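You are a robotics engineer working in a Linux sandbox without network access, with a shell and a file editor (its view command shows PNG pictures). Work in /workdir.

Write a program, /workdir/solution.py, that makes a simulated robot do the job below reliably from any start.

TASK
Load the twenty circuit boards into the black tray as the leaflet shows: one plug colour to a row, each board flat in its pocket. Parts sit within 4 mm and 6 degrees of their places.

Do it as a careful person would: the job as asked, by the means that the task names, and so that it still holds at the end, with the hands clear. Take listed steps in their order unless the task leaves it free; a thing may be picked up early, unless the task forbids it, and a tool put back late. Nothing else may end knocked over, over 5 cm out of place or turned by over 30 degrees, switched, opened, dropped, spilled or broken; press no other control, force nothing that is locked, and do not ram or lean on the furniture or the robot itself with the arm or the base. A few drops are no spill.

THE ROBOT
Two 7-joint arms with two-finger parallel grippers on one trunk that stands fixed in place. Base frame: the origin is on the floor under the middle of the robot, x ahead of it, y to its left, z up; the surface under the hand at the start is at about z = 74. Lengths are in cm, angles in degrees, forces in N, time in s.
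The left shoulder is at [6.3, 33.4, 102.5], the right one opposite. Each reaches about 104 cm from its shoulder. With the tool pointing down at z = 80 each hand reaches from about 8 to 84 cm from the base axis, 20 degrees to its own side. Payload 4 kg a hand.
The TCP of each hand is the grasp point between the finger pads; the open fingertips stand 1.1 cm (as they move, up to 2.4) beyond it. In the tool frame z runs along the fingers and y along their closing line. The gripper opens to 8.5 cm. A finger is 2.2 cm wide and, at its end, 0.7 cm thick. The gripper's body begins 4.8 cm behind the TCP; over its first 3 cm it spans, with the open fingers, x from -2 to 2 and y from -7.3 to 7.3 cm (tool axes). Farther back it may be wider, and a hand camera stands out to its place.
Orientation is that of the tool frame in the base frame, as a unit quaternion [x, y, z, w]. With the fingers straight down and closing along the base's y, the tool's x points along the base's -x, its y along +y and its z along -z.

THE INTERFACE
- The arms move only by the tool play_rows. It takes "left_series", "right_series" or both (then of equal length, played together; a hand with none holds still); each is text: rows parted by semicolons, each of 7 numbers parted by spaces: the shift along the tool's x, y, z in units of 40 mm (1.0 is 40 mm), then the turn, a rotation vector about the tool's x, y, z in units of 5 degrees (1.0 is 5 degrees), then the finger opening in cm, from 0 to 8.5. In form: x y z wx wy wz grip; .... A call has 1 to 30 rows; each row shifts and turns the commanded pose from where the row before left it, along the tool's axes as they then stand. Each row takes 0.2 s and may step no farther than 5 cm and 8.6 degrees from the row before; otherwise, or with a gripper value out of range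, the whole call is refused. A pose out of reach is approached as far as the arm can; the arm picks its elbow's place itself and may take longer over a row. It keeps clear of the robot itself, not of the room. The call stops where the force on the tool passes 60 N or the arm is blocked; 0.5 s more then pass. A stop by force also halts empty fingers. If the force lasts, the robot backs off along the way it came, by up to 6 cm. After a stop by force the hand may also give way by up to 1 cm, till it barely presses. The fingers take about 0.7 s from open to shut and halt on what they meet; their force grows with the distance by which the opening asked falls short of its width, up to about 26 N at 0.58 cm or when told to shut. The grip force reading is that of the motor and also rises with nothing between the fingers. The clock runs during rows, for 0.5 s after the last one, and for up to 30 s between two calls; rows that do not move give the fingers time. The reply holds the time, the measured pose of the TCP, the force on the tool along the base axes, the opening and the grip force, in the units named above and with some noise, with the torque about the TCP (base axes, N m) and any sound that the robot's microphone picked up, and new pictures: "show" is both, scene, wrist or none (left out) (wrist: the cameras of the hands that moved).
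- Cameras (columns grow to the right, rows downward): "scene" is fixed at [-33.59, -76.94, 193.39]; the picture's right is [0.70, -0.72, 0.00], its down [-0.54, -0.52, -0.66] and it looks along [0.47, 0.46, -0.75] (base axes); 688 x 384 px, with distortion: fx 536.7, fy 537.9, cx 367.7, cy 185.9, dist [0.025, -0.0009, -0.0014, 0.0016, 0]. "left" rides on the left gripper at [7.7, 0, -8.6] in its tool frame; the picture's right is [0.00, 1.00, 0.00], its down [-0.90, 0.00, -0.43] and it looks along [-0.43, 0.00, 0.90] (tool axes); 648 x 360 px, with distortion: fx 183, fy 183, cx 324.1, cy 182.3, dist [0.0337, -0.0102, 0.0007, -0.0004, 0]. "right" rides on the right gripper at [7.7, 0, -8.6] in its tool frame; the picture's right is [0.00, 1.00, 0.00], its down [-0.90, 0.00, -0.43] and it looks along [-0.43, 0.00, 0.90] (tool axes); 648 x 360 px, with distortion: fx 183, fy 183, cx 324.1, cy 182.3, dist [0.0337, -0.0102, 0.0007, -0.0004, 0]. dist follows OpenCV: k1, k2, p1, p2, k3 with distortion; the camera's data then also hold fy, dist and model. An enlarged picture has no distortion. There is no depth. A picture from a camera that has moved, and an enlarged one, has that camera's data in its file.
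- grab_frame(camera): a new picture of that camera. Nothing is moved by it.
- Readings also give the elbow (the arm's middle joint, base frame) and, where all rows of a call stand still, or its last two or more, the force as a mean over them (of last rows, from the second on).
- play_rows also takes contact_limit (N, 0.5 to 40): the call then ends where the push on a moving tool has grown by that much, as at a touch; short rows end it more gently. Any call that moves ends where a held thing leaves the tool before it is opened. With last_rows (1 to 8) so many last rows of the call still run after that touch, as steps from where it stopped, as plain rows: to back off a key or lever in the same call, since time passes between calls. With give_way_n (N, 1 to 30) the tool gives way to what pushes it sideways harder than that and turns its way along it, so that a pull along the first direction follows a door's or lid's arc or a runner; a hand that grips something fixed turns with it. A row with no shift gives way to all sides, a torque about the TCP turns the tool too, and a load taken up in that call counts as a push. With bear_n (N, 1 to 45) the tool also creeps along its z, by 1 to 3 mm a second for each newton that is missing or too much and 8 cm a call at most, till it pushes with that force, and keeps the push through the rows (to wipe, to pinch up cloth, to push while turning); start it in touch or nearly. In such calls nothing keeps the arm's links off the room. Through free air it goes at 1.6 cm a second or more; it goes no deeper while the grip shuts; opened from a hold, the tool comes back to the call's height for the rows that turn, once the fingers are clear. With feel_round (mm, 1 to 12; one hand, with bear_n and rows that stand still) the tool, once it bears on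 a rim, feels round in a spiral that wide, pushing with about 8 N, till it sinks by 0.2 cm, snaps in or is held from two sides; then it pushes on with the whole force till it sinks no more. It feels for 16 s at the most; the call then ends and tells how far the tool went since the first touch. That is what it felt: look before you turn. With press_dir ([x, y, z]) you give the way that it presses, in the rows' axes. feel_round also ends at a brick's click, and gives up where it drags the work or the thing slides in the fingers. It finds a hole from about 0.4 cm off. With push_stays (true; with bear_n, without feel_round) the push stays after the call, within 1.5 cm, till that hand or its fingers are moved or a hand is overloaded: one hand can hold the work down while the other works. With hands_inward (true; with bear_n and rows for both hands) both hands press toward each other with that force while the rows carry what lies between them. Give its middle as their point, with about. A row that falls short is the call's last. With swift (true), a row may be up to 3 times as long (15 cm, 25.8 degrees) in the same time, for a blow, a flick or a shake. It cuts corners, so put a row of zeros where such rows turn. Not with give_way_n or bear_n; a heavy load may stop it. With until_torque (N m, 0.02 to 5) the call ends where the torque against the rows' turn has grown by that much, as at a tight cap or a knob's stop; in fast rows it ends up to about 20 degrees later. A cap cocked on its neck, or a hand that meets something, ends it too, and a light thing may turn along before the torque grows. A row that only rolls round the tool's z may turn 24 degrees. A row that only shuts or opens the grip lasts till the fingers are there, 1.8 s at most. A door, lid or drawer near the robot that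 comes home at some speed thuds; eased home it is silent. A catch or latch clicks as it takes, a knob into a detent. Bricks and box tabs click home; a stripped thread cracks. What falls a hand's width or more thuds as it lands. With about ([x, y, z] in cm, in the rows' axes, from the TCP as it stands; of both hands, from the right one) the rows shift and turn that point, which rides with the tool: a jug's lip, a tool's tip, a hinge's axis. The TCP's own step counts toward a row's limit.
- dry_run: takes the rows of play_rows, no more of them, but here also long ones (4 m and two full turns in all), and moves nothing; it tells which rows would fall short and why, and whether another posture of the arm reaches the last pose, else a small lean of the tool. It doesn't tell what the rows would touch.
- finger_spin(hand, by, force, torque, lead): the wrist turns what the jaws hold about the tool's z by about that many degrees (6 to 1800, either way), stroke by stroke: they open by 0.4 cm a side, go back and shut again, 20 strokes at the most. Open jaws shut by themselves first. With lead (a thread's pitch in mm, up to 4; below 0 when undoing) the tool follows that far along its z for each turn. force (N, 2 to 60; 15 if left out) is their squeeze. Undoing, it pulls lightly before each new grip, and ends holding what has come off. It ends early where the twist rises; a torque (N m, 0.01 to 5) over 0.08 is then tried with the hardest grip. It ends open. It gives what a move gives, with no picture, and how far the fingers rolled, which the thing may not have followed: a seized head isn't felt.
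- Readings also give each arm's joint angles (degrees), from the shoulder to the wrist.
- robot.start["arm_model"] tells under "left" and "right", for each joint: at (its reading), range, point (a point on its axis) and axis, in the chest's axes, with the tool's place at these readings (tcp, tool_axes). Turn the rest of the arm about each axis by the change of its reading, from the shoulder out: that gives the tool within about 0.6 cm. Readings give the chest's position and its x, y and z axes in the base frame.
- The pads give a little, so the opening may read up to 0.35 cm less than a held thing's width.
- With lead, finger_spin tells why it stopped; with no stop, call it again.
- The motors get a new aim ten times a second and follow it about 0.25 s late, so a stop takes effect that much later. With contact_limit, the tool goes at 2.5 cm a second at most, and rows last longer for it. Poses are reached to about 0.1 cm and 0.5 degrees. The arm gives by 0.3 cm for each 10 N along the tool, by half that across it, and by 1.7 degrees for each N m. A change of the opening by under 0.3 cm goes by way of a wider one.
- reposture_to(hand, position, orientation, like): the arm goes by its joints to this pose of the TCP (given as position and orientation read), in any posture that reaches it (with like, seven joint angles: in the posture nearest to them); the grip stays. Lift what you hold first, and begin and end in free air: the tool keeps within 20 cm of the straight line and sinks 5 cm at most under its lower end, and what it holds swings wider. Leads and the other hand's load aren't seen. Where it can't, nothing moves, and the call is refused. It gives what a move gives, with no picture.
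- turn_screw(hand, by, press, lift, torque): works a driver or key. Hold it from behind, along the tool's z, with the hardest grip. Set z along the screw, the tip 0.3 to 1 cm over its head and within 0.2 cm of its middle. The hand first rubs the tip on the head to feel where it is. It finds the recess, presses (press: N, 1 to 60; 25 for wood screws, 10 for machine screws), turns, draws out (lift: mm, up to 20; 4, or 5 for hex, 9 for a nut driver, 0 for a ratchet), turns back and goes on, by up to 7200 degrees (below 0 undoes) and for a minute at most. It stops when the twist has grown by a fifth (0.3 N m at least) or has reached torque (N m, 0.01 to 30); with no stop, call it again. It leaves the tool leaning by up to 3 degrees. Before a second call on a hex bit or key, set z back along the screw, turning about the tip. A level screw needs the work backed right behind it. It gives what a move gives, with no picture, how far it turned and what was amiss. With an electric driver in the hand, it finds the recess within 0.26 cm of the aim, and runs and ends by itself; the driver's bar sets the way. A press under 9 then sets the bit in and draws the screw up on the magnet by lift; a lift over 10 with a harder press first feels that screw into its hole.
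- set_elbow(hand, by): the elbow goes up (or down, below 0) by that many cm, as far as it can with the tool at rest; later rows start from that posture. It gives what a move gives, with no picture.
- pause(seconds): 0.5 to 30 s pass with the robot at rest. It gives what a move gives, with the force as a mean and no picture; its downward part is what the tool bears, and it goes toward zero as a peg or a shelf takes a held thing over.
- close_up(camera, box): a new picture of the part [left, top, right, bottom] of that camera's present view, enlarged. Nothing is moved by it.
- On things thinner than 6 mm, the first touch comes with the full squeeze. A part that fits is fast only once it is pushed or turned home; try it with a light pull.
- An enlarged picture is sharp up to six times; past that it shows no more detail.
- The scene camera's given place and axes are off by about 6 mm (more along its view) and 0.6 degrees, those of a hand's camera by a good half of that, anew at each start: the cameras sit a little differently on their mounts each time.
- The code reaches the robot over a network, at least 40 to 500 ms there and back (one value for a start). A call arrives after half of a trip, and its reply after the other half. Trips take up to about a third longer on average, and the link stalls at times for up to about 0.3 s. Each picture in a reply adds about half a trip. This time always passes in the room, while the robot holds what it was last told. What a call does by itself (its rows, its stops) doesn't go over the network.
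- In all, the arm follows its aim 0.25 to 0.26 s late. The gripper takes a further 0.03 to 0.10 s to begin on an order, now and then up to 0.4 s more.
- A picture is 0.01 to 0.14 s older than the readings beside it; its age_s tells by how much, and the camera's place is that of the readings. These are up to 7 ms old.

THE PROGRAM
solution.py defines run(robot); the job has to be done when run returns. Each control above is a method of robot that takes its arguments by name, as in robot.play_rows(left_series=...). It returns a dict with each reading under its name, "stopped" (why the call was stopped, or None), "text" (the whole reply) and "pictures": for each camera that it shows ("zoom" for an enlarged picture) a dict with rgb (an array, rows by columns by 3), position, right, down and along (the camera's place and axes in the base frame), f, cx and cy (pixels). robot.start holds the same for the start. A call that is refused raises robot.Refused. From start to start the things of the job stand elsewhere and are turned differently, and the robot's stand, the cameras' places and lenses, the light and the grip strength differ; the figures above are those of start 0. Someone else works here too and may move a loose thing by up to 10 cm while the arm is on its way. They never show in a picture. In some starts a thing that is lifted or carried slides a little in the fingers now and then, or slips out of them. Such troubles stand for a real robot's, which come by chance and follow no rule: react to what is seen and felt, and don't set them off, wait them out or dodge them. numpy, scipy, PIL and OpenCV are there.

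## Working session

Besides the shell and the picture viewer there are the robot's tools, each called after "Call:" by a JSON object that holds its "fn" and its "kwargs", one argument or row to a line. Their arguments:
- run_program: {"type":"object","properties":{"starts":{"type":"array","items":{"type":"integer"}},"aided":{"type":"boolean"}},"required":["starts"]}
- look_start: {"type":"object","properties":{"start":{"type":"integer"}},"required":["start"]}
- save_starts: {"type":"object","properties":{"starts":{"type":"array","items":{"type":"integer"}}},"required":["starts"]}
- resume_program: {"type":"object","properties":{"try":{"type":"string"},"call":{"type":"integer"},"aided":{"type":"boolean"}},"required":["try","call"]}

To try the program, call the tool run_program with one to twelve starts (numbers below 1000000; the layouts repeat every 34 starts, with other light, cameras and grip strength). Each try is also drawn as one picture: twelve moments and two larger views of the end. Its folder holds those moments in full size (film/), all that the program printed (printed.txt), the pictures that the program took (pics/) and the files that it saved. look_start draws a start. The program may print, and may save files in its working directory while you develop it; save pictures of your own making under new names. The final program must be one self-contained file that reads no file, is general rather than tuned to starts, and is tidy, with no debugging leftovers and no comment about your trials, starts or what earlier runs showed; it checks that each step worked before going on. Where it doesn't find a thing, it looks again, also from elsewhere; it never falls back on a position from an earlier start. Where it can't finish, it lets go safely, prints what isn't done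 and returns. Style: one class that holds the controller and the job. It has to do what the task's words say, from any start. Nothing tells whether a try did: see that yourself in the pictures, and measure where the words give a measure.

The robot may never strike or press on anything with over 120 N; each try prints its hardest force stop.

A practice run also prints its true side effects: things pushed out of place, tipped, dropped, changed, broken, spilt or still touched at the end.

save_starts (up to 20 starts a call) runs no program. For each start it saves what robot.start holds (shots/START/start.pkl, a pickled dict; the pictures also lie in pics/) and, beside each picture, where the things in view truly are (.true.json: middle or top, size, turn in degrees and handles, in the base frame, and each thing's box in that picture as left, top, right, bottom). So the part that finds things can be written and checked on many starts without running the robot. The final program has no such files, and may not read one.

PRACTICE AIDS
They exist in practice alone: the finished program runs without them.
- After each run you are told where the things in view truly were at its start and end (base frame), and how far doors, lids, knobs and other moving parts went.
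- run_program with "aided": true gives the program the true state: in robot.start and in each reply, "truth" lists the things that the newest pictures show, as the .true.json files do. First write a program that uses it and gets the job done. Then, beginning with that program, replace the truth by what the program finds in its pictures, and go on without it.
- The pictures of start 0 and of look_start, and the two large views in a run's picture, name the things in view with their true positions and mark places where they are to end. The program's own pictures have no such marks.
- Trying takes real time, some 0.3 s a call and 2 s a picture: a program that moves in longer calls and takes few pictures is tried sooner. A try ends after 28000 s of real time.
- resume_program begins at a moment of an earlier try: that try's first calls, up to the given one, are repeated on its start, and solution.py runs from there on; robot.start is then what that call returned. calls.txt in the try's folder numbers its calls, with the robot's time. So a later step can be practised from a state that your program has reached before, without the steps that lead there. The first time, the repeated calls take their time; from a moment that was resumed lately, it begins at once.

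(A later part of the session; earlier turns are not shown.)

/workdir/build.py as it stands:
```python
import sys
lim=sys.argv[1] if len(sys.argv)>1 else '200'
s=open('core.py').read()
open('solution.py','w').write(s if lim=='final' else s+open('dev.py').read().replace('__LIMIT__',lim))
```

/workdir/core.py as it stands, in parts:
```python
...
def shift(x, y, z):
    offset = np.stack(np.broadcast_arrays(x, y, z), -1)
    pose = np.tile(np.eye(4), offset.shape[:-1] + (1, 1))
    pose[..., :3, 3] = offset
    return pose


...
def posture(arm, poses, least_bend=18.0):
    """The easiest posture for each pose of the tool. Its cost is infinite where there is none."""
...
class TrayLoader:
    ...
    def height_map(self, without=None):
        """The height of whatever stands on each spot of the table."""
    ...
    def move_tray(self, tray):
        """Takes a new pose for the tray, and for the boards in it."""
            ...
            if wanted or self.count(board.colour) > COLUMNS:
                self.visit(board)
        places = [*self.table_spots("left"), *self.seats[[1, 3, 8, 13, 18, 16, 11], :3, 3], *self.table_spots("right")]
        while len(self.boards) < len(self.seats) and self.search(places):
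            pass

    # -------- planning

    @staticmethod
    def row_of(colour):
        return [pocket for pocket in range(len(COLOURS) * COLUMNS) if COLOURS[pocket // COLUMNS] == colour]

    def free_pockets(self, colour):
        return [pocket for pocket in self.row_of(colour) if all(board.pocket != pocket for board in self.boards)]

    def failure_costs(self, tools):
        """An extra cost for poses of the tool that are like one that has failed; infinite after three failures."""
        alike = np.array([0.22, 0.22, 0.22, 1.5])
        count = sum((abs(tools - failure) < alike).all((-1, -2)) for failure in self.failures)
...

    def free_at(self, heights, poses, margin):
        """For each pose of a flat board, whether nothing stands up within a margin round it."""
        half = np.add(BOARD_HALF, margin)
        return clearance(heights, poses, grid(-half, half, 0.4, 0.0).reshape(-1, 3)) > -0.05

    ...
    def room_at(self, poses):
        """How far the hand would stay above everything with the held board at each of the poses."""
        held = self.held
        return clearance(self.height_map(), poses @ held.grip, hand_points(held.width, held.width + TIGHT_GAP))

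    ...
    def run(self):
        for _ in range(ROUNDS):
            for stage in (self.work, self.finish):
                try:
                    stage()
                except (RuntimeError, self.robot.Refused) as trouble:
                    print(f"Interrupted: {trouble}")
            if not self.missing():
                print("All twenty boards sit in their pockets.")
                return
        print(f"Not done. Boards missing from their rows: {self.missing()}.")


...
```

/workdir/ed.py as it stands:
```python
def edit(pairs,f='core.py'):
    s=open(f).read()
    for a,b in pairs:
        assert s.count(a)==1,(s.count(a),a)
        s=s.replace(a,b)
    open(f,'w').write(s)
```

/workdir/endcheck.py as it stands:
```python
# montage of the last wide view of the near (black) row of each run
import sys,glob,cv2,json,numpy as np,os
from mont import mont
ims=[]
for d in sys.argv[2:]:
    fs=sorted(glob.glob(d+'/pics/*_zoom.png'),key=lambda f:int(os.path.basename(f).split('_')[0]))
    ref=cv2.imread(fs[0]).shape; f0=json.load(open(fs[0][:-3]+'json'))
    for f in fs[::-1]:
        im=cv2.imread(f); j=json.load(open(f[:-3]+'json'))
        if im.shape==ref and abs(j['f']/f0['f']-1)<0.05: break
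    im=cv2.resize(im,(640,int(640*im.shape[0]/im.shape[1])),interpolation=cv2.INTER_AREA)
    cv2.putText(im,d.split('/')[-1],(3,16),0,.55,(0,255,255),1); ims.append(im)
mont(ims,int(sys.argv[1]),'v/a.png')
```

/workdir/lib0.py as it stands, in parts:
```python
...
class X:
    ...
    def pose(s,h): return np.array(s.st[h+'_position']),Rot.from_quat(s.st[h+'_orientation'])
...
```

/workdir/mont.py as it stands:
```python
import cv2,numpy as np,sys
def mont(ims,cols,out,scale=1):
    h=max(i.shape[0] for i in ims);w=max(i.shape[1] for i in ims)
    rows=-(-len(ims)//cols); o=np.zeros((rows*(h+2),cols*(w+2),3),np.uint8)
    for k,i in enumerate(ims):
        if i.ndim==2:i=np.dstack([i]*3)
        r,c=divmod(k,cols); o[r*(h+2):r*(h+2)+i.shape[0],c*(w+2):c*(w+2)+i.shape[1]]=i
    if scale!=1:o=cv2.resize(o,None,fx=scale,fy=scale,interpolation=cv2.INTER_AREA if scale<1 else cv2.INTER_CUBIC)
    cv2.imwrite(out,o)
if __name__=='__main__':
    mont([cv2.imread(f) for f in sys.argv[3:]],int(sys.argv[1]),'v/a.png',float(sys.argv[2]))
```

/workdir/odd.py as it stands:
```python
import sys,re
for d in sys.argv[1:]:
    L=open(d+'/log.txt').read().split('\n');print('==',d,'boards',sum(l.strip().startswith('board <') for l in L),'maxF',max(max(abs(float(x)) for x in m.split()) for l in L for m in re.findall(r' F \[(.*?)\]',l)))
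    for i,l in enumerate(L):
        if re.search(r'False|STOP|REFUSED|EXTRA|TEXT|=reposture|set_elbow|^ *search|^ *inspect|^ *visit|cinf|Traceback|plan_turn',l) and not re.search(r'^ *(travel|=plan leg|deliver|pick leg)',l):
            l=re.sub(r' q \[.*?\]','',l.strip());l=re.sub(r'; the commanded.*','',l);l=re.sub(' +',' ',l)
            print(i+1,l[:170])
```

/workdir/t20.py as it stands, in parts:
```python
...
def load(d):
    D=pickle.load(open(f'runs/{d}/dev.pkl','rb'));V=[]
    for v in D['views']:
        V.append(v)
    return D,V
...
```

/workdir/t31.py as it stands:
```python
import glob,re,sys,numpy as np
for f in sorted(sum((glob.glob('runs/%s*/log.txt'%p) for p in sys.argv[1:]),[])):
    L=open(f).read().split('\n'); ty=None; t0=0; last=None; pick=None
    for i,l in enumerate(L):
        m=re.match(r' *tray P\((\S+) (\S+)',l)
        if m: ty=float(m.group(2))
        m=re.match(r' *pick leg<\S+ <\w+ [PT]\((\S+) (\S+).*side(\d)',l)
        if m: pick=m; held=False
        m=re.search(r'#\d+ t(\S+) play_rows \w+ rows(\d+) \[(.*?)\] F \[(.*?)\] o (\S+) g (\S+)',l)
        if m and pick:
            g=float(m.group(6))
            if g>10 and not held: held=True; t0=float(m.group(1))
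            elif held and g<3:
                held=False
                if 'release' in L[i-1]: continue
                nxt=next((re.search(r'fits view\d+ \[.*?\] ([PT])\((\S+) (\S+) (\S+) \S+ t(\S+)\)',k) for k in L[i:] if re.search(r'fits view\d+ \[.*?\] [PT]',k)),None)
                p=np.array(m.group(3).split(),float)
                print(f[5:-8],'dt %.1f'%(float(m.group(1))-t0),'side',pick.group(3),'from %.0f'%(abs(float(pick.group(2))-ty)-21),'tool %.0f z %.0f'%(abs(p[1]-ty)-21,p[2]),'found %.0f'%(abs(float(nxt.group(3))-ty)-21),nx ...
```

```bash
cd /workdir && cp core.py core_v7.py && cat > e13.py <<'EOF'
from ed import edit
edit([
('''    def free_at(self, heights, poses, margin):
''','''    @staticmethod
    def free_at(heights, poses, margin):
'''),
('''                except (RuntimeError, self.robot.Refused) as trouble:''',
 '''                except (RuntimeError, ValueError, cv2.error, self.robot.Refused) as trouble:'''),
],f='core.py')
EOF
python3 e13.py && cat > t32.py <<'EOF'
import pickle, numpy as np, glob
from types import SimpleNamespace
import core
st=pickle.load(open(sorted(glob.glob('shots/*/start.pkl'))[0],'rb'))
job=core.TrayLoader(SimpleNamespace(start=st,Refused=KeyError))
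job.move_tray(core.shift(55.,0.,78.5))
job.held=SimpleNamespace(grip=job.grips.pose[11],width=3.5,hand='left')
places=np.zeros((0,4,4))
c=(core.posture(job.arms['left'],places@job.held.grip).cost+np.where(job.room_at(places)<0,np.inf,0)+2.0*~job.free_at(job.height_map(),places,4.0))
print(c, np.isfinite(c).any())
EOF
OMP_NUM_THREADS=1 python3 t32.py; python3 build.py 300; python3 -m pyflakes core.py 2>&1 | head
```

```text
[] False
python3.13: No module named pyflakes
```

Call:
{"fn": "run_program", "kwargs": {
  "starts": [301,305,310,314,319,323,328,332,337,346]
}}

```text
start 301: the program ran to its end; ended at 1302 s after 755 calls; force stops 0; side effects: none; picture: runs/028_start301/film.png
truly, at the start (base frame, cm): white-plug board middle [57.9, -51.4, 75.1], turned -142.0 degrees; white-plug board middle [49.2, -34.2, 75.1], turned 100.0 degrees; white-plug board middle [29.0, -26.5, 75.1], turned -82.0 degrees; white-plug board middle [57.1, 35.1, 75.1], turned 92.0 degrees; white-plug board middle [46.6, -42.6, 75.1], turned 91.0 degrees; orange-plug board middle [73.0, -45.6, 75.1], turned -22.0 degrees; orange-plug board middle [31.4, 31.8, 75.1], turned -18.0 degrees; orange-plug board middle [43.4, 31.8, 75.1], turned 178.0 degrees; orange-plug board middle [33.0, 56.6, 75.1], turned -76.0 degrees; orange-plug board middle [44.0, -54.5, 75.1], turned -8.0 degrees; blue-plug board middle [44.0, 55.7, 75.2], turned -14.0 degrees; blue-plug board middle [65.4, -28.2, 75.2], turned -160.0 degrees; blue-plug board middle [58.5, 58.3, 75.2], turned -164.0 degrees; blue-plug board middle [61.0, -38.9, 75.2], turned 79.0 degrees; blue-plug board middle [31.2, -36.0, 75.2], turned 101.0 degrees; black-plug board middle [32.7, -47.5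, 75.2], turned -52.0 degrees
truly, at the end (base frame, cm): white-plug board middle [71.9, 0.0, 78.2], turned -90.0 degrees; white-plug board middle [72.1, -7.4, 78.2], turned -90.0 degrees; white-plug board middle [72.0, 14.8, 78.2], turned -90.0 degrees; white-plug board middle [71.9, 7.4, 78.2], turned -90.0 degrees; white-plug board middle [71.9, -14.7, 78.2], turned -90.0 degrees; orange-plug board middle [60.7, -7.3, 78.2], turned -90.0 degrees; orange-plug board middle [60.7, 14.8, 78.2], turned -90.0 degrees; orange-plug board middle [60.8, 0.0, 78.2], turned -90.0 degrees; orange-plug board middle [60.7, 7.4, 78.2], turned -90.0 degrees; orange-plug board middle [60.8, -14.8, 78.2], turned -90.0 degrees; blue-plug board middle [49.5, 14.6, 78.3], turned -90.0 degrees; blue-plug board middle [49.6, 0.1, 78.3], turned -90.0 degrees; blue-plug board middle [49.5, 7.3, 78.3], turned -90.0 degrees; blue-plug board middle [49.4, -7.4, 78.3], turned -90.0 degrees; blue-plug board middle [49.6, -14.8, 78.3], turned -90.0 degrees; black-plug board middle [38.4, -14.8, 78.3], turned -90.0 degrees
All twenty boards sit in their pockets.
picks 25 calls 755 pics 215 sim 1302 real 834 cpu 69

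start 305: the program ran to its end; ended at 1008 s after 633 calls; force stops 0; side effects: none; picture: runs/028_start305/film.png
truly, at the start (base frame, cm): white-plug board middle [71.2, -56.5, 75.1], turned 5.0 degrees; white-plug board middle [44.0, -30.1, 75.1], turned 5.0 degrees; white-plug board middle [34.3, -30.3, 75.1], turned -95.0 degrees; white-plug board middle [46.0, 54.4, 75.1], turned -99.0 degrees; white-plug board middle [49.3, -41.6, 75.1], turned 92.0 degrees; orange-plug board middle [77.3, -28.6, 75.1], turned -61.0 degrees; orange-plug board middle [36.1, 29.2, 75.1], turned -39.0 degrees; orange-plug board middle [72.8, 39.7, 75.1], turned -80.0 degrees; orange-plug board middle [30.9, 57.0, 75.1], turned 108.0 degrees; orange-plug board middle [53.0, -55.3, 75.1], turned 54.0 degrees; blue-plug board middle [59.6, 39.6, 75.2], turned -118.0 degrees; blue-plug board middle [59.7, -42.5, 75.2], turned 180.0 degrees; blue-plug board middle [67.0, 52.0, 75.2], turned 136.0 degrees; blue-plug board middle [57.1, -26.5, 75.2], turned 77.0 degrees; blue-plug board middle [33.0, -43.0, 75.2], turned 154.0 degrees; black-plug board middle [38.8, -55.3, 75.2], turned 111.0 degrees
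truly, at the end (base frame, cm): white-plug board middle [71.9, 0.0, 78.2], turned -90.0 degrees; white-plug board middle [71.9, -14.7, 78.2], turned -90.0 degrees; white-plug board middle [72.0, 7.3, 78.2], turned -90.0 degrees; white-plug board middle [71.8, 14.8, 78.2], turned -90.0 degrees; white-plug board middle [71.9, -7.3, 78.2], turned -90.0 degrees; orange-plug board middle [60.8, -7.2, 78.2], turned -90.0 degrees; orange-plug board middle [60.9, 7.4, 78.2], turned -91.0 degrees; orange-plug board middle [60.8, 0.0, 78.2], turned -90.0 degrees; orange-plug board middle [60.8, 14.8, 78.2], turned -90.0 degrees; orange-plug board middle [60.8, -14.7, 78.2], turned -90.0 degrees; blue-plug board middle [49.4, 14.6, 78.3], turned -90.0 degrees; blue-plug board middle [49.5, 0.2, 78.3], turned -89.0 degrees; blue-plug board middle [49.5, 7.2, 78.3], turned -90.0 degrees; blue-plug board middle [49.6, -7.3, 78.3], turned -89.0 degrees; blue-plug board middle [49.5, -14.6, 78.3], turned -90.0 degrees; black-plug board middle [38.3, -14.7, 78.3], turned -90.0 degrees
All twenty boards sit in their pockets.
picks 20 calls 633 pics 177 sim 1008 real 689 cpu 53

start 310: the program ran to its end; ended at 1036 s after 719 calls; force stops 0; side effects: none; picture: runs/028_start310/film.png
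truly, at the start (base frame, cm): white-plug board middle [76.1, -54.4, 75.1], turned 85.0 degrees; white-plug board middle [67.0, -29.8, 75.1], turned 17.0 degrees; white-plug board middle [48.3, -31.4, 75.1], turned -138.0 degrees; white-plug board middle [96.1, 28.8, 75.1], turned 21.0 degrees; white-plug board middle [50.7, -57.6, 75.1], turned 94.0 degrees; orange-plug board middle [80.6, -30.2, 75.1], turned 21.0 degrees; orange-plug board middle [50.7, 32.0, 75.1], turned 94.0 degrees; orange-plug board middle [79.7, 27.2, 75.1], turned 82.0 degrees; orange-plug board middle [38.0, 56.1, 75.1], turned -64.0 degrees; orange-plug board middle [39.1, -57.9, 75.1], turned 4.0 degrees; blue-plug board middle [52.5, 55.0, 75.2], turned 7.0 degrees; blue-plug board middle [79.1, -43.5, 75.2], turned -148.0 degrees; blue-plug board middle [64.7, 28.3, 75.2], turned 78.0 degrees; blue-plug board middle [66.9, -42.0, 75.2], turned 171.0 degrees; blue-plug board middle [53.9, -45.0, 75.2], turned 86.0 degrees; black-plug board middle [63.7, -63.0, 75.2], turned 92.0 degrees
truly, at the end (base frame, cm): white-plug board middle [82.0, 14.6, 78.2], turned -90.0 degrees; white-plug board middle [81.9, 7.3, 78.2], turned -90.0 degrees; white-plug board middle [81.9, -7.3, 78.2], turned -91.0 degrees; white-plug board middle [82.0, -14.7, 78.2], turned -90.0 degrees; white-plug board middle [82.1, 0.0, 78.2], turned -90.0 degrees; orange-plug board middle [70.6, -7.4, 78.2], turned -90.0 degrees; orange-plug board middle [70.7, 7.3, 78.2], turned -90.0 degrees; orange-plug board middle [70.8, 0.0, 78.2], turned -89.0 degrees; orange-plug board middle [70.7, 14.8, 78.2], turned -90.0 degrees; orange-plug board middle [70.7, -14.6, 78.2], turned -90.0 degrees; blue-plug board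 middle [59.6, 14.6, 78.3], turned -90.0 degrees; blue-plug board middle [59.5, 0.0, 78.3], turned -90.0 degrees; blue-plug board middle [59.6, 7.4, 78.3], turned -89.0 degrees; blue-plug board middle [59.5, -7.3, 78.3], turned -90.0 degrees; blue-plug board middle [59.5, -14.7, 78.3], turned -91.0 degrees; black-plug board middle [48.3, -14.6, 78.3], turned -90.0 degrees
All twenty boards sit in their pockets.
picks 25 calls 719 pics 201 sim 1036 real 727 cpu 70

start 314: the program ran to its end; ended at 927 s after 608 calls; force stops 0; side effects: none; picture: runs/028_start314/film.png
truly, at the start (base frame, cm): white-plug board middle [68.1, -42.1, 75.1], turned 137.0 degrees; white-plug board middle [40.4, -16.2, 75.1], turned -18.0 degrees; white-plug board middle [29.4, -15.4, 75.1], turned -102.0 degrees; white-plug board middle [66.1, 45.8, 75.1], turned -63.0 degrees; white-plug board middle [52.1, -14.9, 75.1], turned -29.0 degrees; orange-plug board middle [72.7, -21.2, 75.1], turned -79.0 degrees; orange-plug board middle [33.8, 43.2, 75.1], turned -104.0 degrees; orange-plug board middle [50.1, 44.4, 75.1], turned -151.0 degrees; orange-plug board middle [30.3, 73.8, 75.1], turned 24.0 degrees; orange-plug board middle [41.8, -41.9, 75.1], turned 129.0 degrees; blue-plug board middle [43.7, 73.3, 75.2], turned -98.0 degrees; blue-plug board middle [62.2, -14.3, 75.2], turned 175.0 degrees; blue-plug board middle [68.3, 72.7, 75.2], turned 65.0 degrees; blue-plug board middle [59.6, -29.9, 75.2], turned -31.0 degrees; blue-plug board middle [43.9, -29.4, 75.2], turned -142.0 degrees; black-plug board middle [29.2, -41.3, 75.2], turned -145.0 degrees
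truly, at the end (base frame, cm): white-plug board middle [72.0, 0.4, 78.2], turned -90.0 degrees; white-plug board middle [71.8, 15.1, 78.2], turned -90.0 degrees; white-plug board middle [72.0, 22.3, 78.2], turned -90.0 degrees; white-plug board middle [72.0, 29.6, 78.2], turned -90.0 degrees; white-plug board middle [71.7, 7.8, 78.2], turned -90.0 degrees; orange-plug board middle [60.8, 7.7, 78.2], turned -90.0 degrees; orange-plug board middle [60.6, 22.2, 78.2], turned -90.0 degrees; orange-plug board middle [60.7, 14.9, 78.2], turned -90.0 degrees; orange-plug board middle [60.7, 29.7, 78.2], turned -90.0 degrees; orange-plug board middle [60.7, 0.2, 78.2], turned -90.0 degrees; blue-plug board middle [49.5, 29.9, 78.3], turned -90.0 degrees; blue-plug board middle [49.4, 14.9, 78.3], turned -90.0 degrees; blue-plug board middle [49.4, 22.2, 78.3], turned -91.0 degrees; blue-plug board middle [49.6, 7.6, 78.3], turned -90.0 degrees; blue-plug board middle [49.6, 0.2, 78.3], turned -90.0 degrees; black-plug board middle [38.5, 0.3, 78.3], turned -91.0 degrees
All twenty boards sit in their pockets.
picks 21 calls 608 pics 179 sim 927 real 637 cpu 55

start 319: the program ran to its end; ended at 1160 s after 646 calls; force stops 0; side effects: none; picture: runs/028_start319/film.png
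truly, at the start (base frame, cm): white-plug board middle [46.1, -55.1, 75.1], turned -178.0 degrees; white-plug board middle [42.9, -29.4, 75.1], turned -176.0 degrees; white-plug board middle [29.3, -30.0, 75.1], turned 82.0 degrees; white-plug board middle [63.7, 30.1, 75.1], turned 15.0 degrees; white-plug board middle [41.9, -42.9, 75.1], turned -74.0 degrees; orange-plug board middle [72.2, -50.9, 75.1], turned 66.0 degrees; orange-plug board middle [29.5, 31.2, 75.1], turned -138.0 degrees; orange-plug board middle [44.5, 27.9, 75.1], turned 163.0 degrees; orange-plug board middle [28.9, 60.1, 75.1], turned 6.0 degrees; orange-plug board middle [48.7, -67.0, 75.1], turned -1.0 degrees; blue-plug board middle [42.4, 55.5, 75.2], turned -19.0 degrees; blue-plug board middle [66.8, -30.8, 75.2], turned -28.0 degrees; blue-plug board middle [70.7, 47.6, 75.2], turned 137.0 degrees; blue-plug board middle [58.2, -49.4, 75.2], turned -141.0 degrees; blue-plug board middle [27.6, -40.5, 75.2], turned 174.0 degrees; black-plug board middle [35.5, -56.2, 75.2], turned 73.0 degrees
truly, at the end (base frame, cm): white-plug board middle [72.0, -7.4, 78.2], turned -90.0 degrees; white-plug board middle [72.0, -0.1, 78.2], turned -90.0 degrees; white-plug board middle [71.9, 7.3, 78.2], turned -90.0 degrees; white-plug board middle [72.0, 14.7, 78.2], turned -90.0 degrees; white-plug board middle [72.0, -14.6, 78.2], turned -90.0 degrees; orange-plug board middle [60.7, -7.4, 78.2], turned -90.0 degrees; orange-plug board middle [60.8, 0.0, 78.2], turned -90.0 degrees; orange-plug board middle [60.8, 7.4, 78.2], turned -90.0 degrees; orange-plug board middle [60.8, 14.7, 78.2], turned -91.0 degrees; orange-plug board middle [60.8, -14.7, 78.2], turned -90.0 degrees; blue-plug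 board middle [49.5, 14.7, 78.3], turned -90.0 degrees; blue-plug board middle [49.5, 0.0, 78.3], turned -90.0 degrees; blue-plug board middle [49.6, 7.4, 78.3], turned -90.0 degrees; blue-plug board middle [49.6, -7.3, 78.3], turned -90.0 degrees; blue-plug board middle [49.6, -14.8, 78.3], turned -90.0 degrees; black-plug board middle [38.3, -14.8, 78.3], turned -89.0 degrees
All twenty boards sit in their pockets.
picks 21 calls 646 pics 182 sim 1160 real 751 cpu 61

start 323: the program ran to its end; ended at 1052 s after 638 calls; force stops 0; side effects: none; picture: runs/028_start323/film.png
truly, at the start (base frame, cm): white-plug board middle [70.8, -58.0, 75.1], turned -67.0 degrees; white-plug board middle [43.5, -38.7, 75.1], turned -16.0 degrees; white-plug board middle [31.7, -37.7, 75.1], turned 83.0 degrees; white-plug board middle [58.5, 20.1, 75.1], turned 66.0 degrees; white-plug board middle [42.2, -52.0, 75.1], turned -173.0 degrees; orange-plug board middle [72.4, -44.1, 75.1], turned 10.0 degrees; orange-plug board middle [31.9, 18.8, 75.1], turned 30.0 degrees; orange-plug board middle [77.5, 36.1, 75.1], turned 44.0 degrees; orange-plug board middle [32.7, 47.3, 75.1], turned 8.0 degrees; orange-plug board middle [45.0, -66.8, 75.1], turned 152.0 degrees; blue-plug board middle [45.8, 47.6, 75.2], turned -90.0 degrees; blue-plug board middle [61.2, -39.4, 75.2], turned -7.0 degrees; blue-plug board middle [58.4, 45.5, 75.2], turned 97.0 degrees; blue-plug board middle [58.7, -54.0, 75.2], turned 152.0 degrees; blue-plug board middle [28.6, -54.9, 75.2], turned 78.0 degrees; black-plug board middle [33.8, -65.4, 75.2], turned 91.0 degrees
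truly, at the end (base frame, cm): white-plug board middle [71.9, -2.7, 78.2], turned -90.0 degrees; white-plug board middle [72.0, -10.0, 78.2], turned -90.0 degrees; white-plug board middle [72.0, -24.6, 78.2], turned -90.0 degrees; white-plug board middle [72.0, 4.8, 78.2], turned -90.0 degrees; white-plug board middle [71.9, -17.3, 78.2], turned -90.0 degrees; orange-plug board middle [60.7, -17.4, 78.2], turned -90.0 degrees; orange-plug board middle [60.7, -10.0, 78.2], turned -90.0 degrees; orange-plug board middle [60.8, -2.6, 78.2], turned -90.0 degrees; orange-plug board middle [60.5, 4.8, 78.2], turned -90.0 degrees; orange-plug board middle [60.7, -24.7, 78.2], turned -90.0 degrees; blue-plug board middle [49.6, 4.7, 78.3], turned -90.0 degrees; blue-plug board middle [49.5, -10.2, 78.3], turned -90.0 degrees; blue-plug board middle [49.6, -2.7, 78.3], turned -90.0 degrees; blue-plug board middle [49.6, -17.4, 78.3], turned -90.0 degrees; blue-plug board middle [49.5, -24.6, 78.3], turned -90.0 degrees; black-plug board middle [38.2, -24.9, 78.3], turned -90.0 degrees
All twenty boards sit in their pockets.
picks 20 calls 638 pics 178 sim 1052 real 710 cpu 54

start 328: the program ran to its end; ended at 1082 s after 716 calls; force stops 0; side effects: none; picture: runs/028_start328/film.png
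truly, at the start (base frame, cm): white-plug board middle [69.7, -47.8, 75.1], turned 57.0 degrees; white-plug board middle [77.5, -32.0, 75.1], turned 16.0 degrees; white-plug board middle [55.6, -21.2, 75.1], turned 172.0 degrees; white-plug board middle [69.1, 40.0, 75.1], turned -158.0 degrees; white-plug board middle [61.4, -34.0, 75.1], turned 169.0 degrees; orange-plug board middle [78.0, -15.9, 75.1], turned 93.0 degrees; orange-plug board middle [41.1, 38.2, 75.1], turned 92.0 degrees; orange-plug board middle [55.5, 39.9, 75.1], turned -23.0 degrees; orange-plug board middle [41.6, 65.5, 75.1], turned -91.0 degrees; orange-plug board middle [57.1, -48.3, 75.1], turned -162.0 degrees; blue-plug board middle [56.1, 54.1, 75.2], turned -85.0 degrees; blue-plug board middle [39.8, -21.5, 75.2], turned -168.0 degrees; blue-plug board middle [63.8, 67.4, 75.2], turned 43.0 degrees; blue-plug board middle [67.9, -17.4, 75.2], turned -1.0 degrees; blue-plug board middle [43.1, -44.5, 75.2], turned 13.0 degrees; black-plug board middle [46.9, -32.9, 75.2], turned -113.0 degrees
truly, at the end (base frame, cm): white-plug board middle [81.9, 10.0, 78.2], turned -90.0 degrees; white-plug board middle [81.9, 2.5, 78.2], turned -90.0 degrees; white-plug board middle [82.0, 17.3, 78.2], turned -90.0 degrees; white-plug board middle [82.1, 24.8, 78.2], turned -90.0 degrees; white-plug board middle [82.0, -4.7, 78.2], turned -90.0 degrees; orange-plug board middle [70.7, 2.6, 78.2], turned -90.0 degrees; orange-plug board middle [70.8, 24.7, 78.2], turned -90.0 degrees; orange-plug board middle [70.8, 10.0, 78.2], turned -90.0 degrees; orange-plug board middle [70.7, 17.3, 78.2], turned -90.0 degrees; orange-plug board middle [70.7, -4.7, 78.2], turned -90.0 degrees; blue-plug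 board middle [59.6, 24.7, 78.3], turned -90.0 degrees; blue-plug board middle [59.6, -4.8, 78.3], turned -90.0 degrees; blue-plug board middle [59.6, 17.3, 78.3], turned -90.0 degrees; blue-plug board middle [59.5, 10.1, 78.3], turned -90.0 degrees; blue-plug board middle [59.4, 2.7, 78.3], turned -90.0 degrees; black-plug board middle [48.2, -4.6, 78.3], turned -90.0 degrees
All twenty boards sit in their pockets.
picks 25 calls 716 pics 203 sim 1082 real 747 cpu 70

start 332: the program ran to its end; ended at 1029 s after 695 calls; force stops 0; side effects: none; picture: runs/028_start332/film.png
truly, at the start (base frame, cm): white-plug board middle [75.1, -56.8, 75.1], turned -113.0 degrees; white-plug board middle [56.4, -30.2, 75.1], turned -93.0 degrees; white-plug board middle [43.0, -28.5, 75.1], turned -167.0 degrees; white-plug board middle [73.6, 30.6, 75.1], turned -27.0 degrees; white-plug board middle [56.2, -43.0, 75.1], turned -6.0 degrees; orange-plug board middle [80.0, -44.2, 75.1], turned -5.0 degrees; orange-plug board middle [34.9, 56.5, 75.1], turned -171.0 degrees; orange-plug board middle [53.9, 28.4, 75.1], turned 37.0 degrees; orange-plug board middle [56.8, 56.9, 75.1], turned 126.0 degrees; orange-plug board middle [55.1, -57.0, 75.1], turned 48.0 degrees; blue-plug board middle [73.4, 44.3, 75.2], turned -20.0 degrees; blue-plug board middle [75.6, -28.3, 75.2], turned -1.0 degrees; blue-plug board middle [71.8, 56.4, 75.2], turned -123.0 degrees; blue-plug board middle [66.9, -45.2, 75.2], turned 157.0 degrees; blue-plug board middle [37.8, -44.0, 75.2], turned 23.0 degrees; black-plug board middle [41.0, -63.1, 75.2], turned -88.0 degrees
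truly, at the end (base frame, cm): white-plug board middle [82.0, 0.1, 78.2], turned -90.0 degrees; white-plug board middle [82.2, 7.2, 78.2], turned -90.0 degrees; white-plug board middle [82.0, -14.7, 78.2], turned -90.0 degrees; white-plug board middle [82.0, 14.6, 78.2], turned -89.0 degrees; white-plug board middle [81.9, -7.3, 78.2], turned -90.0 degrees; orange-plug board middle [70.7, -7.3, 78.2], turned -90.0 degrees; orange-plug board middle [70.8, 14.8, 78.2], turned -90.0 degrees; orange-plug board middle [70.8, 7.3, 78.2], turned -90.0 degrees; orange-plug board middle [70.7, -0.1, 78.2], turned -90.0 degrees; orange-plug board middle [70.6, -14.7, 78.2], turned -90.0 degrees; blue-plug board middle [59.5, 7.2, 78.3], turned -90.0 degrees; blue-plug board middle [59.5, 0.1, 78.3], turned -90.0 degrees; blue-plug board middle [59.5, 14.8, 78.3], turned -90.0 degrees; blue-plug board middle [59.4, -7.2, 78.3], turned -90.0 degrees; blue-plug board middle [59.6, -14.7, 78.3], turned -90.0 degrees; black-plug board middle [48.3, -14.6, 78.3], turned -90.0 degrees
All twenty boards sit in their pockets.
picks 23 calls 695 pics 202 sim 1028 real 728 cpu 72

start 337: the program ran to its end; ended at 973 s after 654 calls; force stops 0; side effects: none; picture: runs/028_start337/film.png
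truly, at the start (base frame, cm): white-plug board middle [65.2, -53.5, 75.1], turned 155.0 degrees; white-plug board middle [52.6, -22.5, 75.1], turned 82.0 degrees; white-plug board middle [39.2, -24.3, 75.1], turned -91.0 degrees; white-plug board middle [66.3, 31.3, 75.1], turned 86.0 degrees; white-plug board middle [51.6, -33.7, 75.1], turned -45.0 degrees; orange-plug board middle [64.3, -25.8, 75.1], turned -167.0 degrees; orange-plug board middle [37.3, 33.2, 75.1], turned 150.0 degrees; orange-plug board middle [50.7, 64.1, 75.1], turned 62.0 degrees; orange-plug board middle [35.4, 56.0, 75.1], turned 71.0 degrees; orange-plug board middle [45.7, -52.2, 75.1], turned -180.0 degrees; blue-plug board middle [81.0, 47.9, 75.2], turned 111.0 degrees; blue-plug board middle [75.4, -28.6, 75.2], turned -28.0 degrees; blue-plug board middle [70.2, 62.8, 75.2], turned 118.0 degrees; blue-plug board middle [66.9, -41.1, 75.2], turned -177.0 degrees; blue-plug board middle [35.8, -34.9, 75.2], turned 159.0 degrees; black-plug board middle [32.5, -49.8, 75.2], turned -91.0 degrees
truly, at the end (base frame, cm): white-plug board middle [77.0, 5.0, 78.2], turned -90.0 degrees; white-plug board middle [76.9, -2.4, 78.2], turned -91.0 degrees; white-plug board middle [77.0, 19.8, 78.2], turned -90.0 degrees; white-plug board middle [77.0, 12.4, 78.2], turned -90.0 degrees; white-plug board middle [76.9, -9.7, 78.2], turned -90.0 degrees; orange-plug board middle [65.7, -2.2, 78.2], turned -90.0 degrees; orange-plug board middle [65.8, 12.4, 78.2], turned -90.0 degrees; orange-plug board middle [65.8, 4.9, 78.2], turned -90.0 degrees; orange-plug board middle [65.8, 19.7, 78.2], turned -90.0 degrees; orange-plug board middle [65.7, -9.7, 78.2], turned -90.0 degrees;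 blue-plug board middle [54.6, 12.3, 78.3], turned -90.0 degrees; blue-plug board middle [54.4, -2.4, 78.3], turned -90.0 degrees; blue-plug board middle [54.6, 19.6, 78.3], turned -90.0 degrees; blue-plug board middle [54.6, -9.5, 78.3], turned -89.0 degrees; blue-plug board middle [54.6, 5.0, 78.3], turned -90.0 degrees; black-plug board middle [43.3, -9.7, 78.3], turned -90.0 degrees
All twenty boards sit in their pockets.
picks 22 calls 654 pics 185 sim 973 real 697 cpu 58

start 346: the program ran to its end; ended at 953 s after 640 calls; force stops 0; side effects: none; picture: runs/028_start346/film.png
truly, at the start (base frame, cm): white-plug board middle [58.6, -58.1, 75.1], turned -73.0 degrees; white-plug board middle [45.4, -29.0, 75.1], turned -29.0 degrees; white-plug board middle [30.0, -30.5, 75.1], turned 103.0 degrees; white-plug board middle [61.2, 27.3, 75.1], turned 117.0 degrees; white-plug board middle [54.7, -44.1, 75.1], turned -177.0 degrees; orange-plug board middle [71.9, -29.7, 75.1], turned 82.0 degrees; orange-plug board middle [27.2, 28.4, 75.1], turned 65.0 degrees; orange-plug board middle [45.9, 30.2, 75.1], turned 139.0 degrees; orange-plug board middle [28.9, 53.3, 75.1], turned -98.0 degrees; orange-plug board middle [44.6, -59.3, 75.1], turned -7.0 degrees; blue-plug board middle [42.7, 59.0, 75.2], turned -71.0 degrees; blue-plug board middle [59.8, -28.5, 75.2], turned -102.0 degrees; blue-plug board middle [56.9, 53.8, 75.2], turned 14.0 degrees; blue-plug board middle [69.0, -45.3, 75.2], turned -34.0 degrees; blue-plug board middle [27.9, -42.7, 75.2], turned -125.0 degrees; black-plug board middle [40.3, -43.8, 75.2], turned 22.0 degrees
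truly, at the end (base frame, cm): white-plug board middle [71.9, -0.1, 78.2], turned -90.0 degrees; white-plug board middle [71.9, -14.7, 78.2], turned -90.0 degrees; white-plug board middle [72.0, 7.5, 78.2], turned -90.0 degrees; white-plug board middle [71.8, 14.7, 78.2], turned -90.0 degrees; white-plug board middle [71.9, -7.4, 78.2], turned -90.0 degrees; orange-plug board middle [60.8, -7.4, 78.2], turned -90.0 degrees; orange-plug board middle [60.7, -0.1, 78.2], turned -90.0 degrees; orange-plug board middle [60.6, 7.3, 78.2], turned -90.0 degrees; orange-plug board middle [60.7, 14.7, 78.2], turned -90.0 degrees; orange-plug board middle [60.8, -14.6, 78.2], turned -90.0 degrees; blue-plug board middle [49.6, 14.6, 78.3], turned -91.0 degrees; blue-plug board middle [49.6, -7.3, 78.3], turned -90.0 degrees; blue-plug board middle [49.6, 7.4, 78.3], turned -90.0 degrees; blue-plug board middle [49.6, 0.1, 78.3], turned -90.0 degrees; blue-plug board middle [49.6, -14.8, 78.3], turned -90.0 degrees; black-plug board middle [38.5, -14.7, 78.3], turned -90.0 degrees
All twenty boards sit in their pockets.
picks 22 calls 640 pics 182 sim 953 real 668 cpu 60
```

```bash
cd /workdir; python3 odd.py runs/028_* | cut -c1-150 | head -150; python3 t31.py 028; python3 endcheck.py 2 runs/028_*
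```

```text
== runs/028_start301 boards 20 maxF 2.1
28 =reposture True
57 =reposture True
450 =pick False
961 #468 t808.3 play_rows right rows17 [ 63.56 -22.25 86.88] F [-1. 2.1 0.1] o 2.33 g 0.0 STOP stopped in row 10 (right hand): the held thing left the
962 =travel False
963 =insert False
966 search [[ 60.77 -20.18 83.31] [ 65.41 -28.15 74.08]]
973 inspect [ 71.73 -26.27 75.39]
984 plan_turn <blue T(73.15 -26.40 75.88 y-170.6 t12.6) pk=None> arr(751, 1101) dict
985 =plan_turn leg<c13.4 <blue T(73.15 -26.40 75.88 y-170.6 t12.6) pk=None> right g2110(side3 lean30 var22) -> T(65.13 -30.25 75.88 y90.0 t12.6) pk=Fa
1012 #488 t845.1 play_rows right rows6 [ 64.35 -33.07 78.58] F [-0.4 -0.6 1.2] o 3.87 g 25.3 STOP stopped in row 6 (right hand): the force on the tool
1013 =feel_to False
1022 visit <blue T(65.17 -30.08 75.89 y88.4 t12.5) pk=None>
1033 plan_turn <blue T(65.18 -30.03 75.88 y88.3 t13.2) pk=None> arr(751, 1101) dict
1034 =plan_turn leg<c5.1 <blue T(65.18 -30.03 75.88 y88.3 t13.2) pk=None> right g2065(side1 lean35 var22) -> P(66.07 -29.32 77.15 y-120.0 t42.0) pk=Fa
1072 =measure False <blue P(66.16 -29.40 77.36 y-120.1 t41.7) pk=None>
1073 visit <blue P(66.16 -29.40 77.36 y-120.1 t41.7) pk=None>
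1220 #575 t1019.8 set_elbow left rows1 [42.15 15.82 85.17] F [ 1.2 0.2 -0.6] o 3.5 g 25.7
1375 =measure_held False
1383 visit <black P(90.58 18.78 74.07 y174.6 t0.0) pk=None>
1392 =pick False
1394 =plan ns cinf
1396 =plan_push push<cinf <black P(90.59 18.88 74.07 y174.5 t0.0) pk=None> left T(81.78 17.26 77.41 y0.0 t40.0) -> T(87.78 17.26 77.41 y0.0 t40.0)>
1398 visit <black P(90.59 18.88 74.07 y174.5 t0.0) pk=None>
1408 =plan ns cinf
1410 =plan_push push<cinf <black P(90.57 18.89 74.07 y174.5 t0.0) pk=None> left T(81.76 17.27 77.41 y0.0 t40.0) -> T(87.76 17.27 77.41 y0.0 t40.0)>
== runs/028_start305 boards 20 maxF 1.7
28 =reposture True
57 =reposture True
735 #372 t616.8 set_elbow left rows1 [52.93 15.63 85.02] F [ 0.3 -0.3 -0.1] o 3.47 g 36.6
== runs/028_start310 boards 20 maxF 2.4
31 #27 t46.7 set_elbow right rows1 [65.92 -9.01 93.24] F [ 1.1 0.1 -0.4] o 8.54 g 0.1
194 visit <white P(44.65 3.94 78.63 y-179.7 t0.0) pk=None>
458 visit <white P(44.05 -4.09 78.62 y90.1 t0.0) pk=None>
760 =measure_held False
768 visit <orange P(80.68 -30.03 74.13 y112.1 t0.0) pk=None>
777 =pick False
820 visit <orange P(54.69 -31.04 74.13 y-179.8 t0.0) pk=None>
864 #417 t619.5 play_rows right rows1 [73.72 -6.35 82.65] F [ 0.3 -0.4 0.8] o 2.33 g 0.0 STOP stopped in row 1 (right hand): the held thing left the t
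865 =settle False
866 =insert False
869 search arr(3, 3)
876 inspect [69.53 -7.08 80.07]
915 #439 t658.3 set_elbow right rows1 [ 62.57 -13.74 85.02] F [-0.9 0. -0.1] o 3.48 g 32.5
968 #462 t685.8 play_rows right rows20 [ 65.82 -31.57 86.65] F [0.4 2.4 2. ] o 2.33 g 0.0 STOP stopped in row 11 (right hand): the held thing left the
969 =travel False
970 =insert False
973 search arr(3, 3)
979 inspect [ 66.74 -38.56 75.53]
1102 #521 t767.5 set_elbow left rows1 [51.14 58.24 81.6 ] F [ 0.3 -0.3 0.2] o 8.51 g 0.0
== runs/028_start314 boards 20 maxF 3.4
49 =reposture True
325 =pick False
1050 #497 t787.6 set_elbow left rows1 [41.78 30.49 84.84] F [-0.5 -0.2 -0.3] o 3.52 g 34.1
== runs/028_start319 boards 20 maxF 1.7
28 =reposture True
57 =reposture True
904 #446 t823.9 set_elbow right rows1 [52.97 -6.35 85.08] F [-0.2 -0.2 -0.9] o 3.46 g 42.9
1011 #491 t910.7 play_rows right rows18 [ 37.23 -34.21 85.92] F [ 0. -0.6 0.8] o 2.31 g 0.1 STOP stopped in row 18 (right hand): the held thing left t
1012 =travel False
1013 =insert False
1016 search arr(3, 3)
1022 inspect [ 37.74 -35.86 75.16]
1115 =measure_held False
1116 =insert False
1117 #536 t990.9 play_rows left rows4 [41.63 15.06 85.18] F [-0.3 0.5 0.4] o 0.63 g 0.0 STOP stopped in row 1 (left hand): the held thing left the too
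1119 search arr(4, 3)
1126 inspect [37.55 14.78 79.72]
== runs/028_start323 boards 20 maxF 1.6
28 =reposture True
57 =reposture True
741 #378 t648.8 set_elbow left rows1 [53.02 5.66 84.61] F [-0.1 -0.9 -0.9] o 3.49 g 30.0
== runs/028_start328 boards 20 maxF 2.0
357 visit <white P(43.94 -1.44 78.64 y89.9 t0.0) pk=None>
395 #219 t337.1 play_rows left rows16 [84.6 10.85 85.08] F [-0.6 0.6 -0.3] o 2.34 g 0.1 STOP stopped in row 16 (left hand): the held thing left the to
396 =travel False
397 =insert False
400 search arr(4, 3)
407 inspect [74.68 7.59 79.94]
516 visit <white P(44.04 -1.55 78.64 y90.2 t0.0) pk=None>
836 visit <orange P(43.97 -1.26 78.67 y89.9 t0.0) pk=None>
874 #421 t648.0 play_rows left rows16 [67.38 3.07 85.43] F [-1. -0.3 0.4] o 2.29 g 0.0 STOP stopped in row 13 (left hand): the held thing left the too
875 =travel False
876 =insert False
879 search arr(3, 3)
886 inspect [54.48 -1.48 79.66]
907 #437 t683.4 set_elbow left rows1 [55.9 2.55 86.26] F [-0.1 -0.3 -0.2] o 8.52 g 0.1
== runs/028_start332 boards 20 maxF 2.1
380 =measure False <white P(75.17 -56.84 74.01 y-24.0 t0.0) pk=None>
381 search [[ 75.17 -56.84 74.01]]
387 inspect [ 83.22 -67.45 74.96]
424 =inspect False
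425 inspect [ 67.65 -56.61 75.2 ]
434 =pick False
574 #305 t476.4 set_elbow right rows1 [ 45.36 -33.54 80.7 ] F [ 0.1 0.2 -0.7] o 1.82 g 43.4
591 visit <orange P(47.82 -30.67 74.01 y-150.0 t0.0) pk=None>
1166 #559 t858.1 set_elbow left rows1 [51.4 15.52 85.24] F [ 0.8 0.4 -0.4] o 3.48 g 44.0
1340 visit <black P(54.65 31.45 73.99 y-150.1 t0.1) pk=None>
== runs/028_start337 boards 20 maxF 1.6
50 =reposture True
252 visit <white P(62.72 35.40 74.06 y59.9 t0.0) pk=None>
391 =measure_held False
399 visit <white P(52.76 -22.31 74.06 y170.8 t0.0) pk=None>
408 =pick False
810 #397 t595.0 set_elbow left rows1 [57.77 20.69 84.85] F [ 0.2 -0.4 0.1] o 3.47 g 21.9
972 #468 t707.5 set_elbow right rows1 [57.77 -8.87 85.16] F [0.3 0.9 0.1] o 3.5 g 21.6
1059 #505 t771.4 set_elbow right rows1 [ 35.96 -49.24 81.49] F [-0.1 -0.2 0. ] o 8.51 g 0.0
1082 #516 t795.2 set_elbow right rows1 [46.85 -8.79 85.23] F [ 0.2 -0.3 -0.5] o 3.49 g 21.9
== runs/028_start346 boards 20 maxF 1.9
28 =reposture True
57 =reposture True
337 =pick False
346 =measure False <white P(53.45 -41.03 74.00 y-87.9 t0.0) pk=None>
347 search [[ 53.45 -41.03 74. ]]
353 inspect [ 51.42 -34.55 75.01]
362 =pick False
028_start301 dt 5.4 side 0 from 7 tool 1 z 87 found 5 T 12.6
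028_start301 dt 1.8 side 0 from -2 tool -3 z 81 found -2 P 0.7
028_start310 dt 1.7 side 0 from 9 tool 6 z 81 found 9 P 0.6
028_start310 dt 11.5 side 0 from 10 tool -15 z 83 found -14 P 0.3
028_start310 dt 4.9 side 0 from 21 tool 11 z 87 found 19 P 0.3
028_start319 dt 7.8 side 0 from 35 tool 13 z 86 found 16 P 0.2
028_start319 dt 9.8 side 1 from 24 tool -6 z 85 found -6 P 1.2
028_start328 dt 6.5 side 0 from -10 tool -20 z 85 found -19 P 1.0
028_start328 dt 5.5 side 0 from -10 tool -14 z 85 found -11 P 1.2
028_start337 dt 1.6 side 0 from 7 tool 7 z 81 found 6 P 0.2
```

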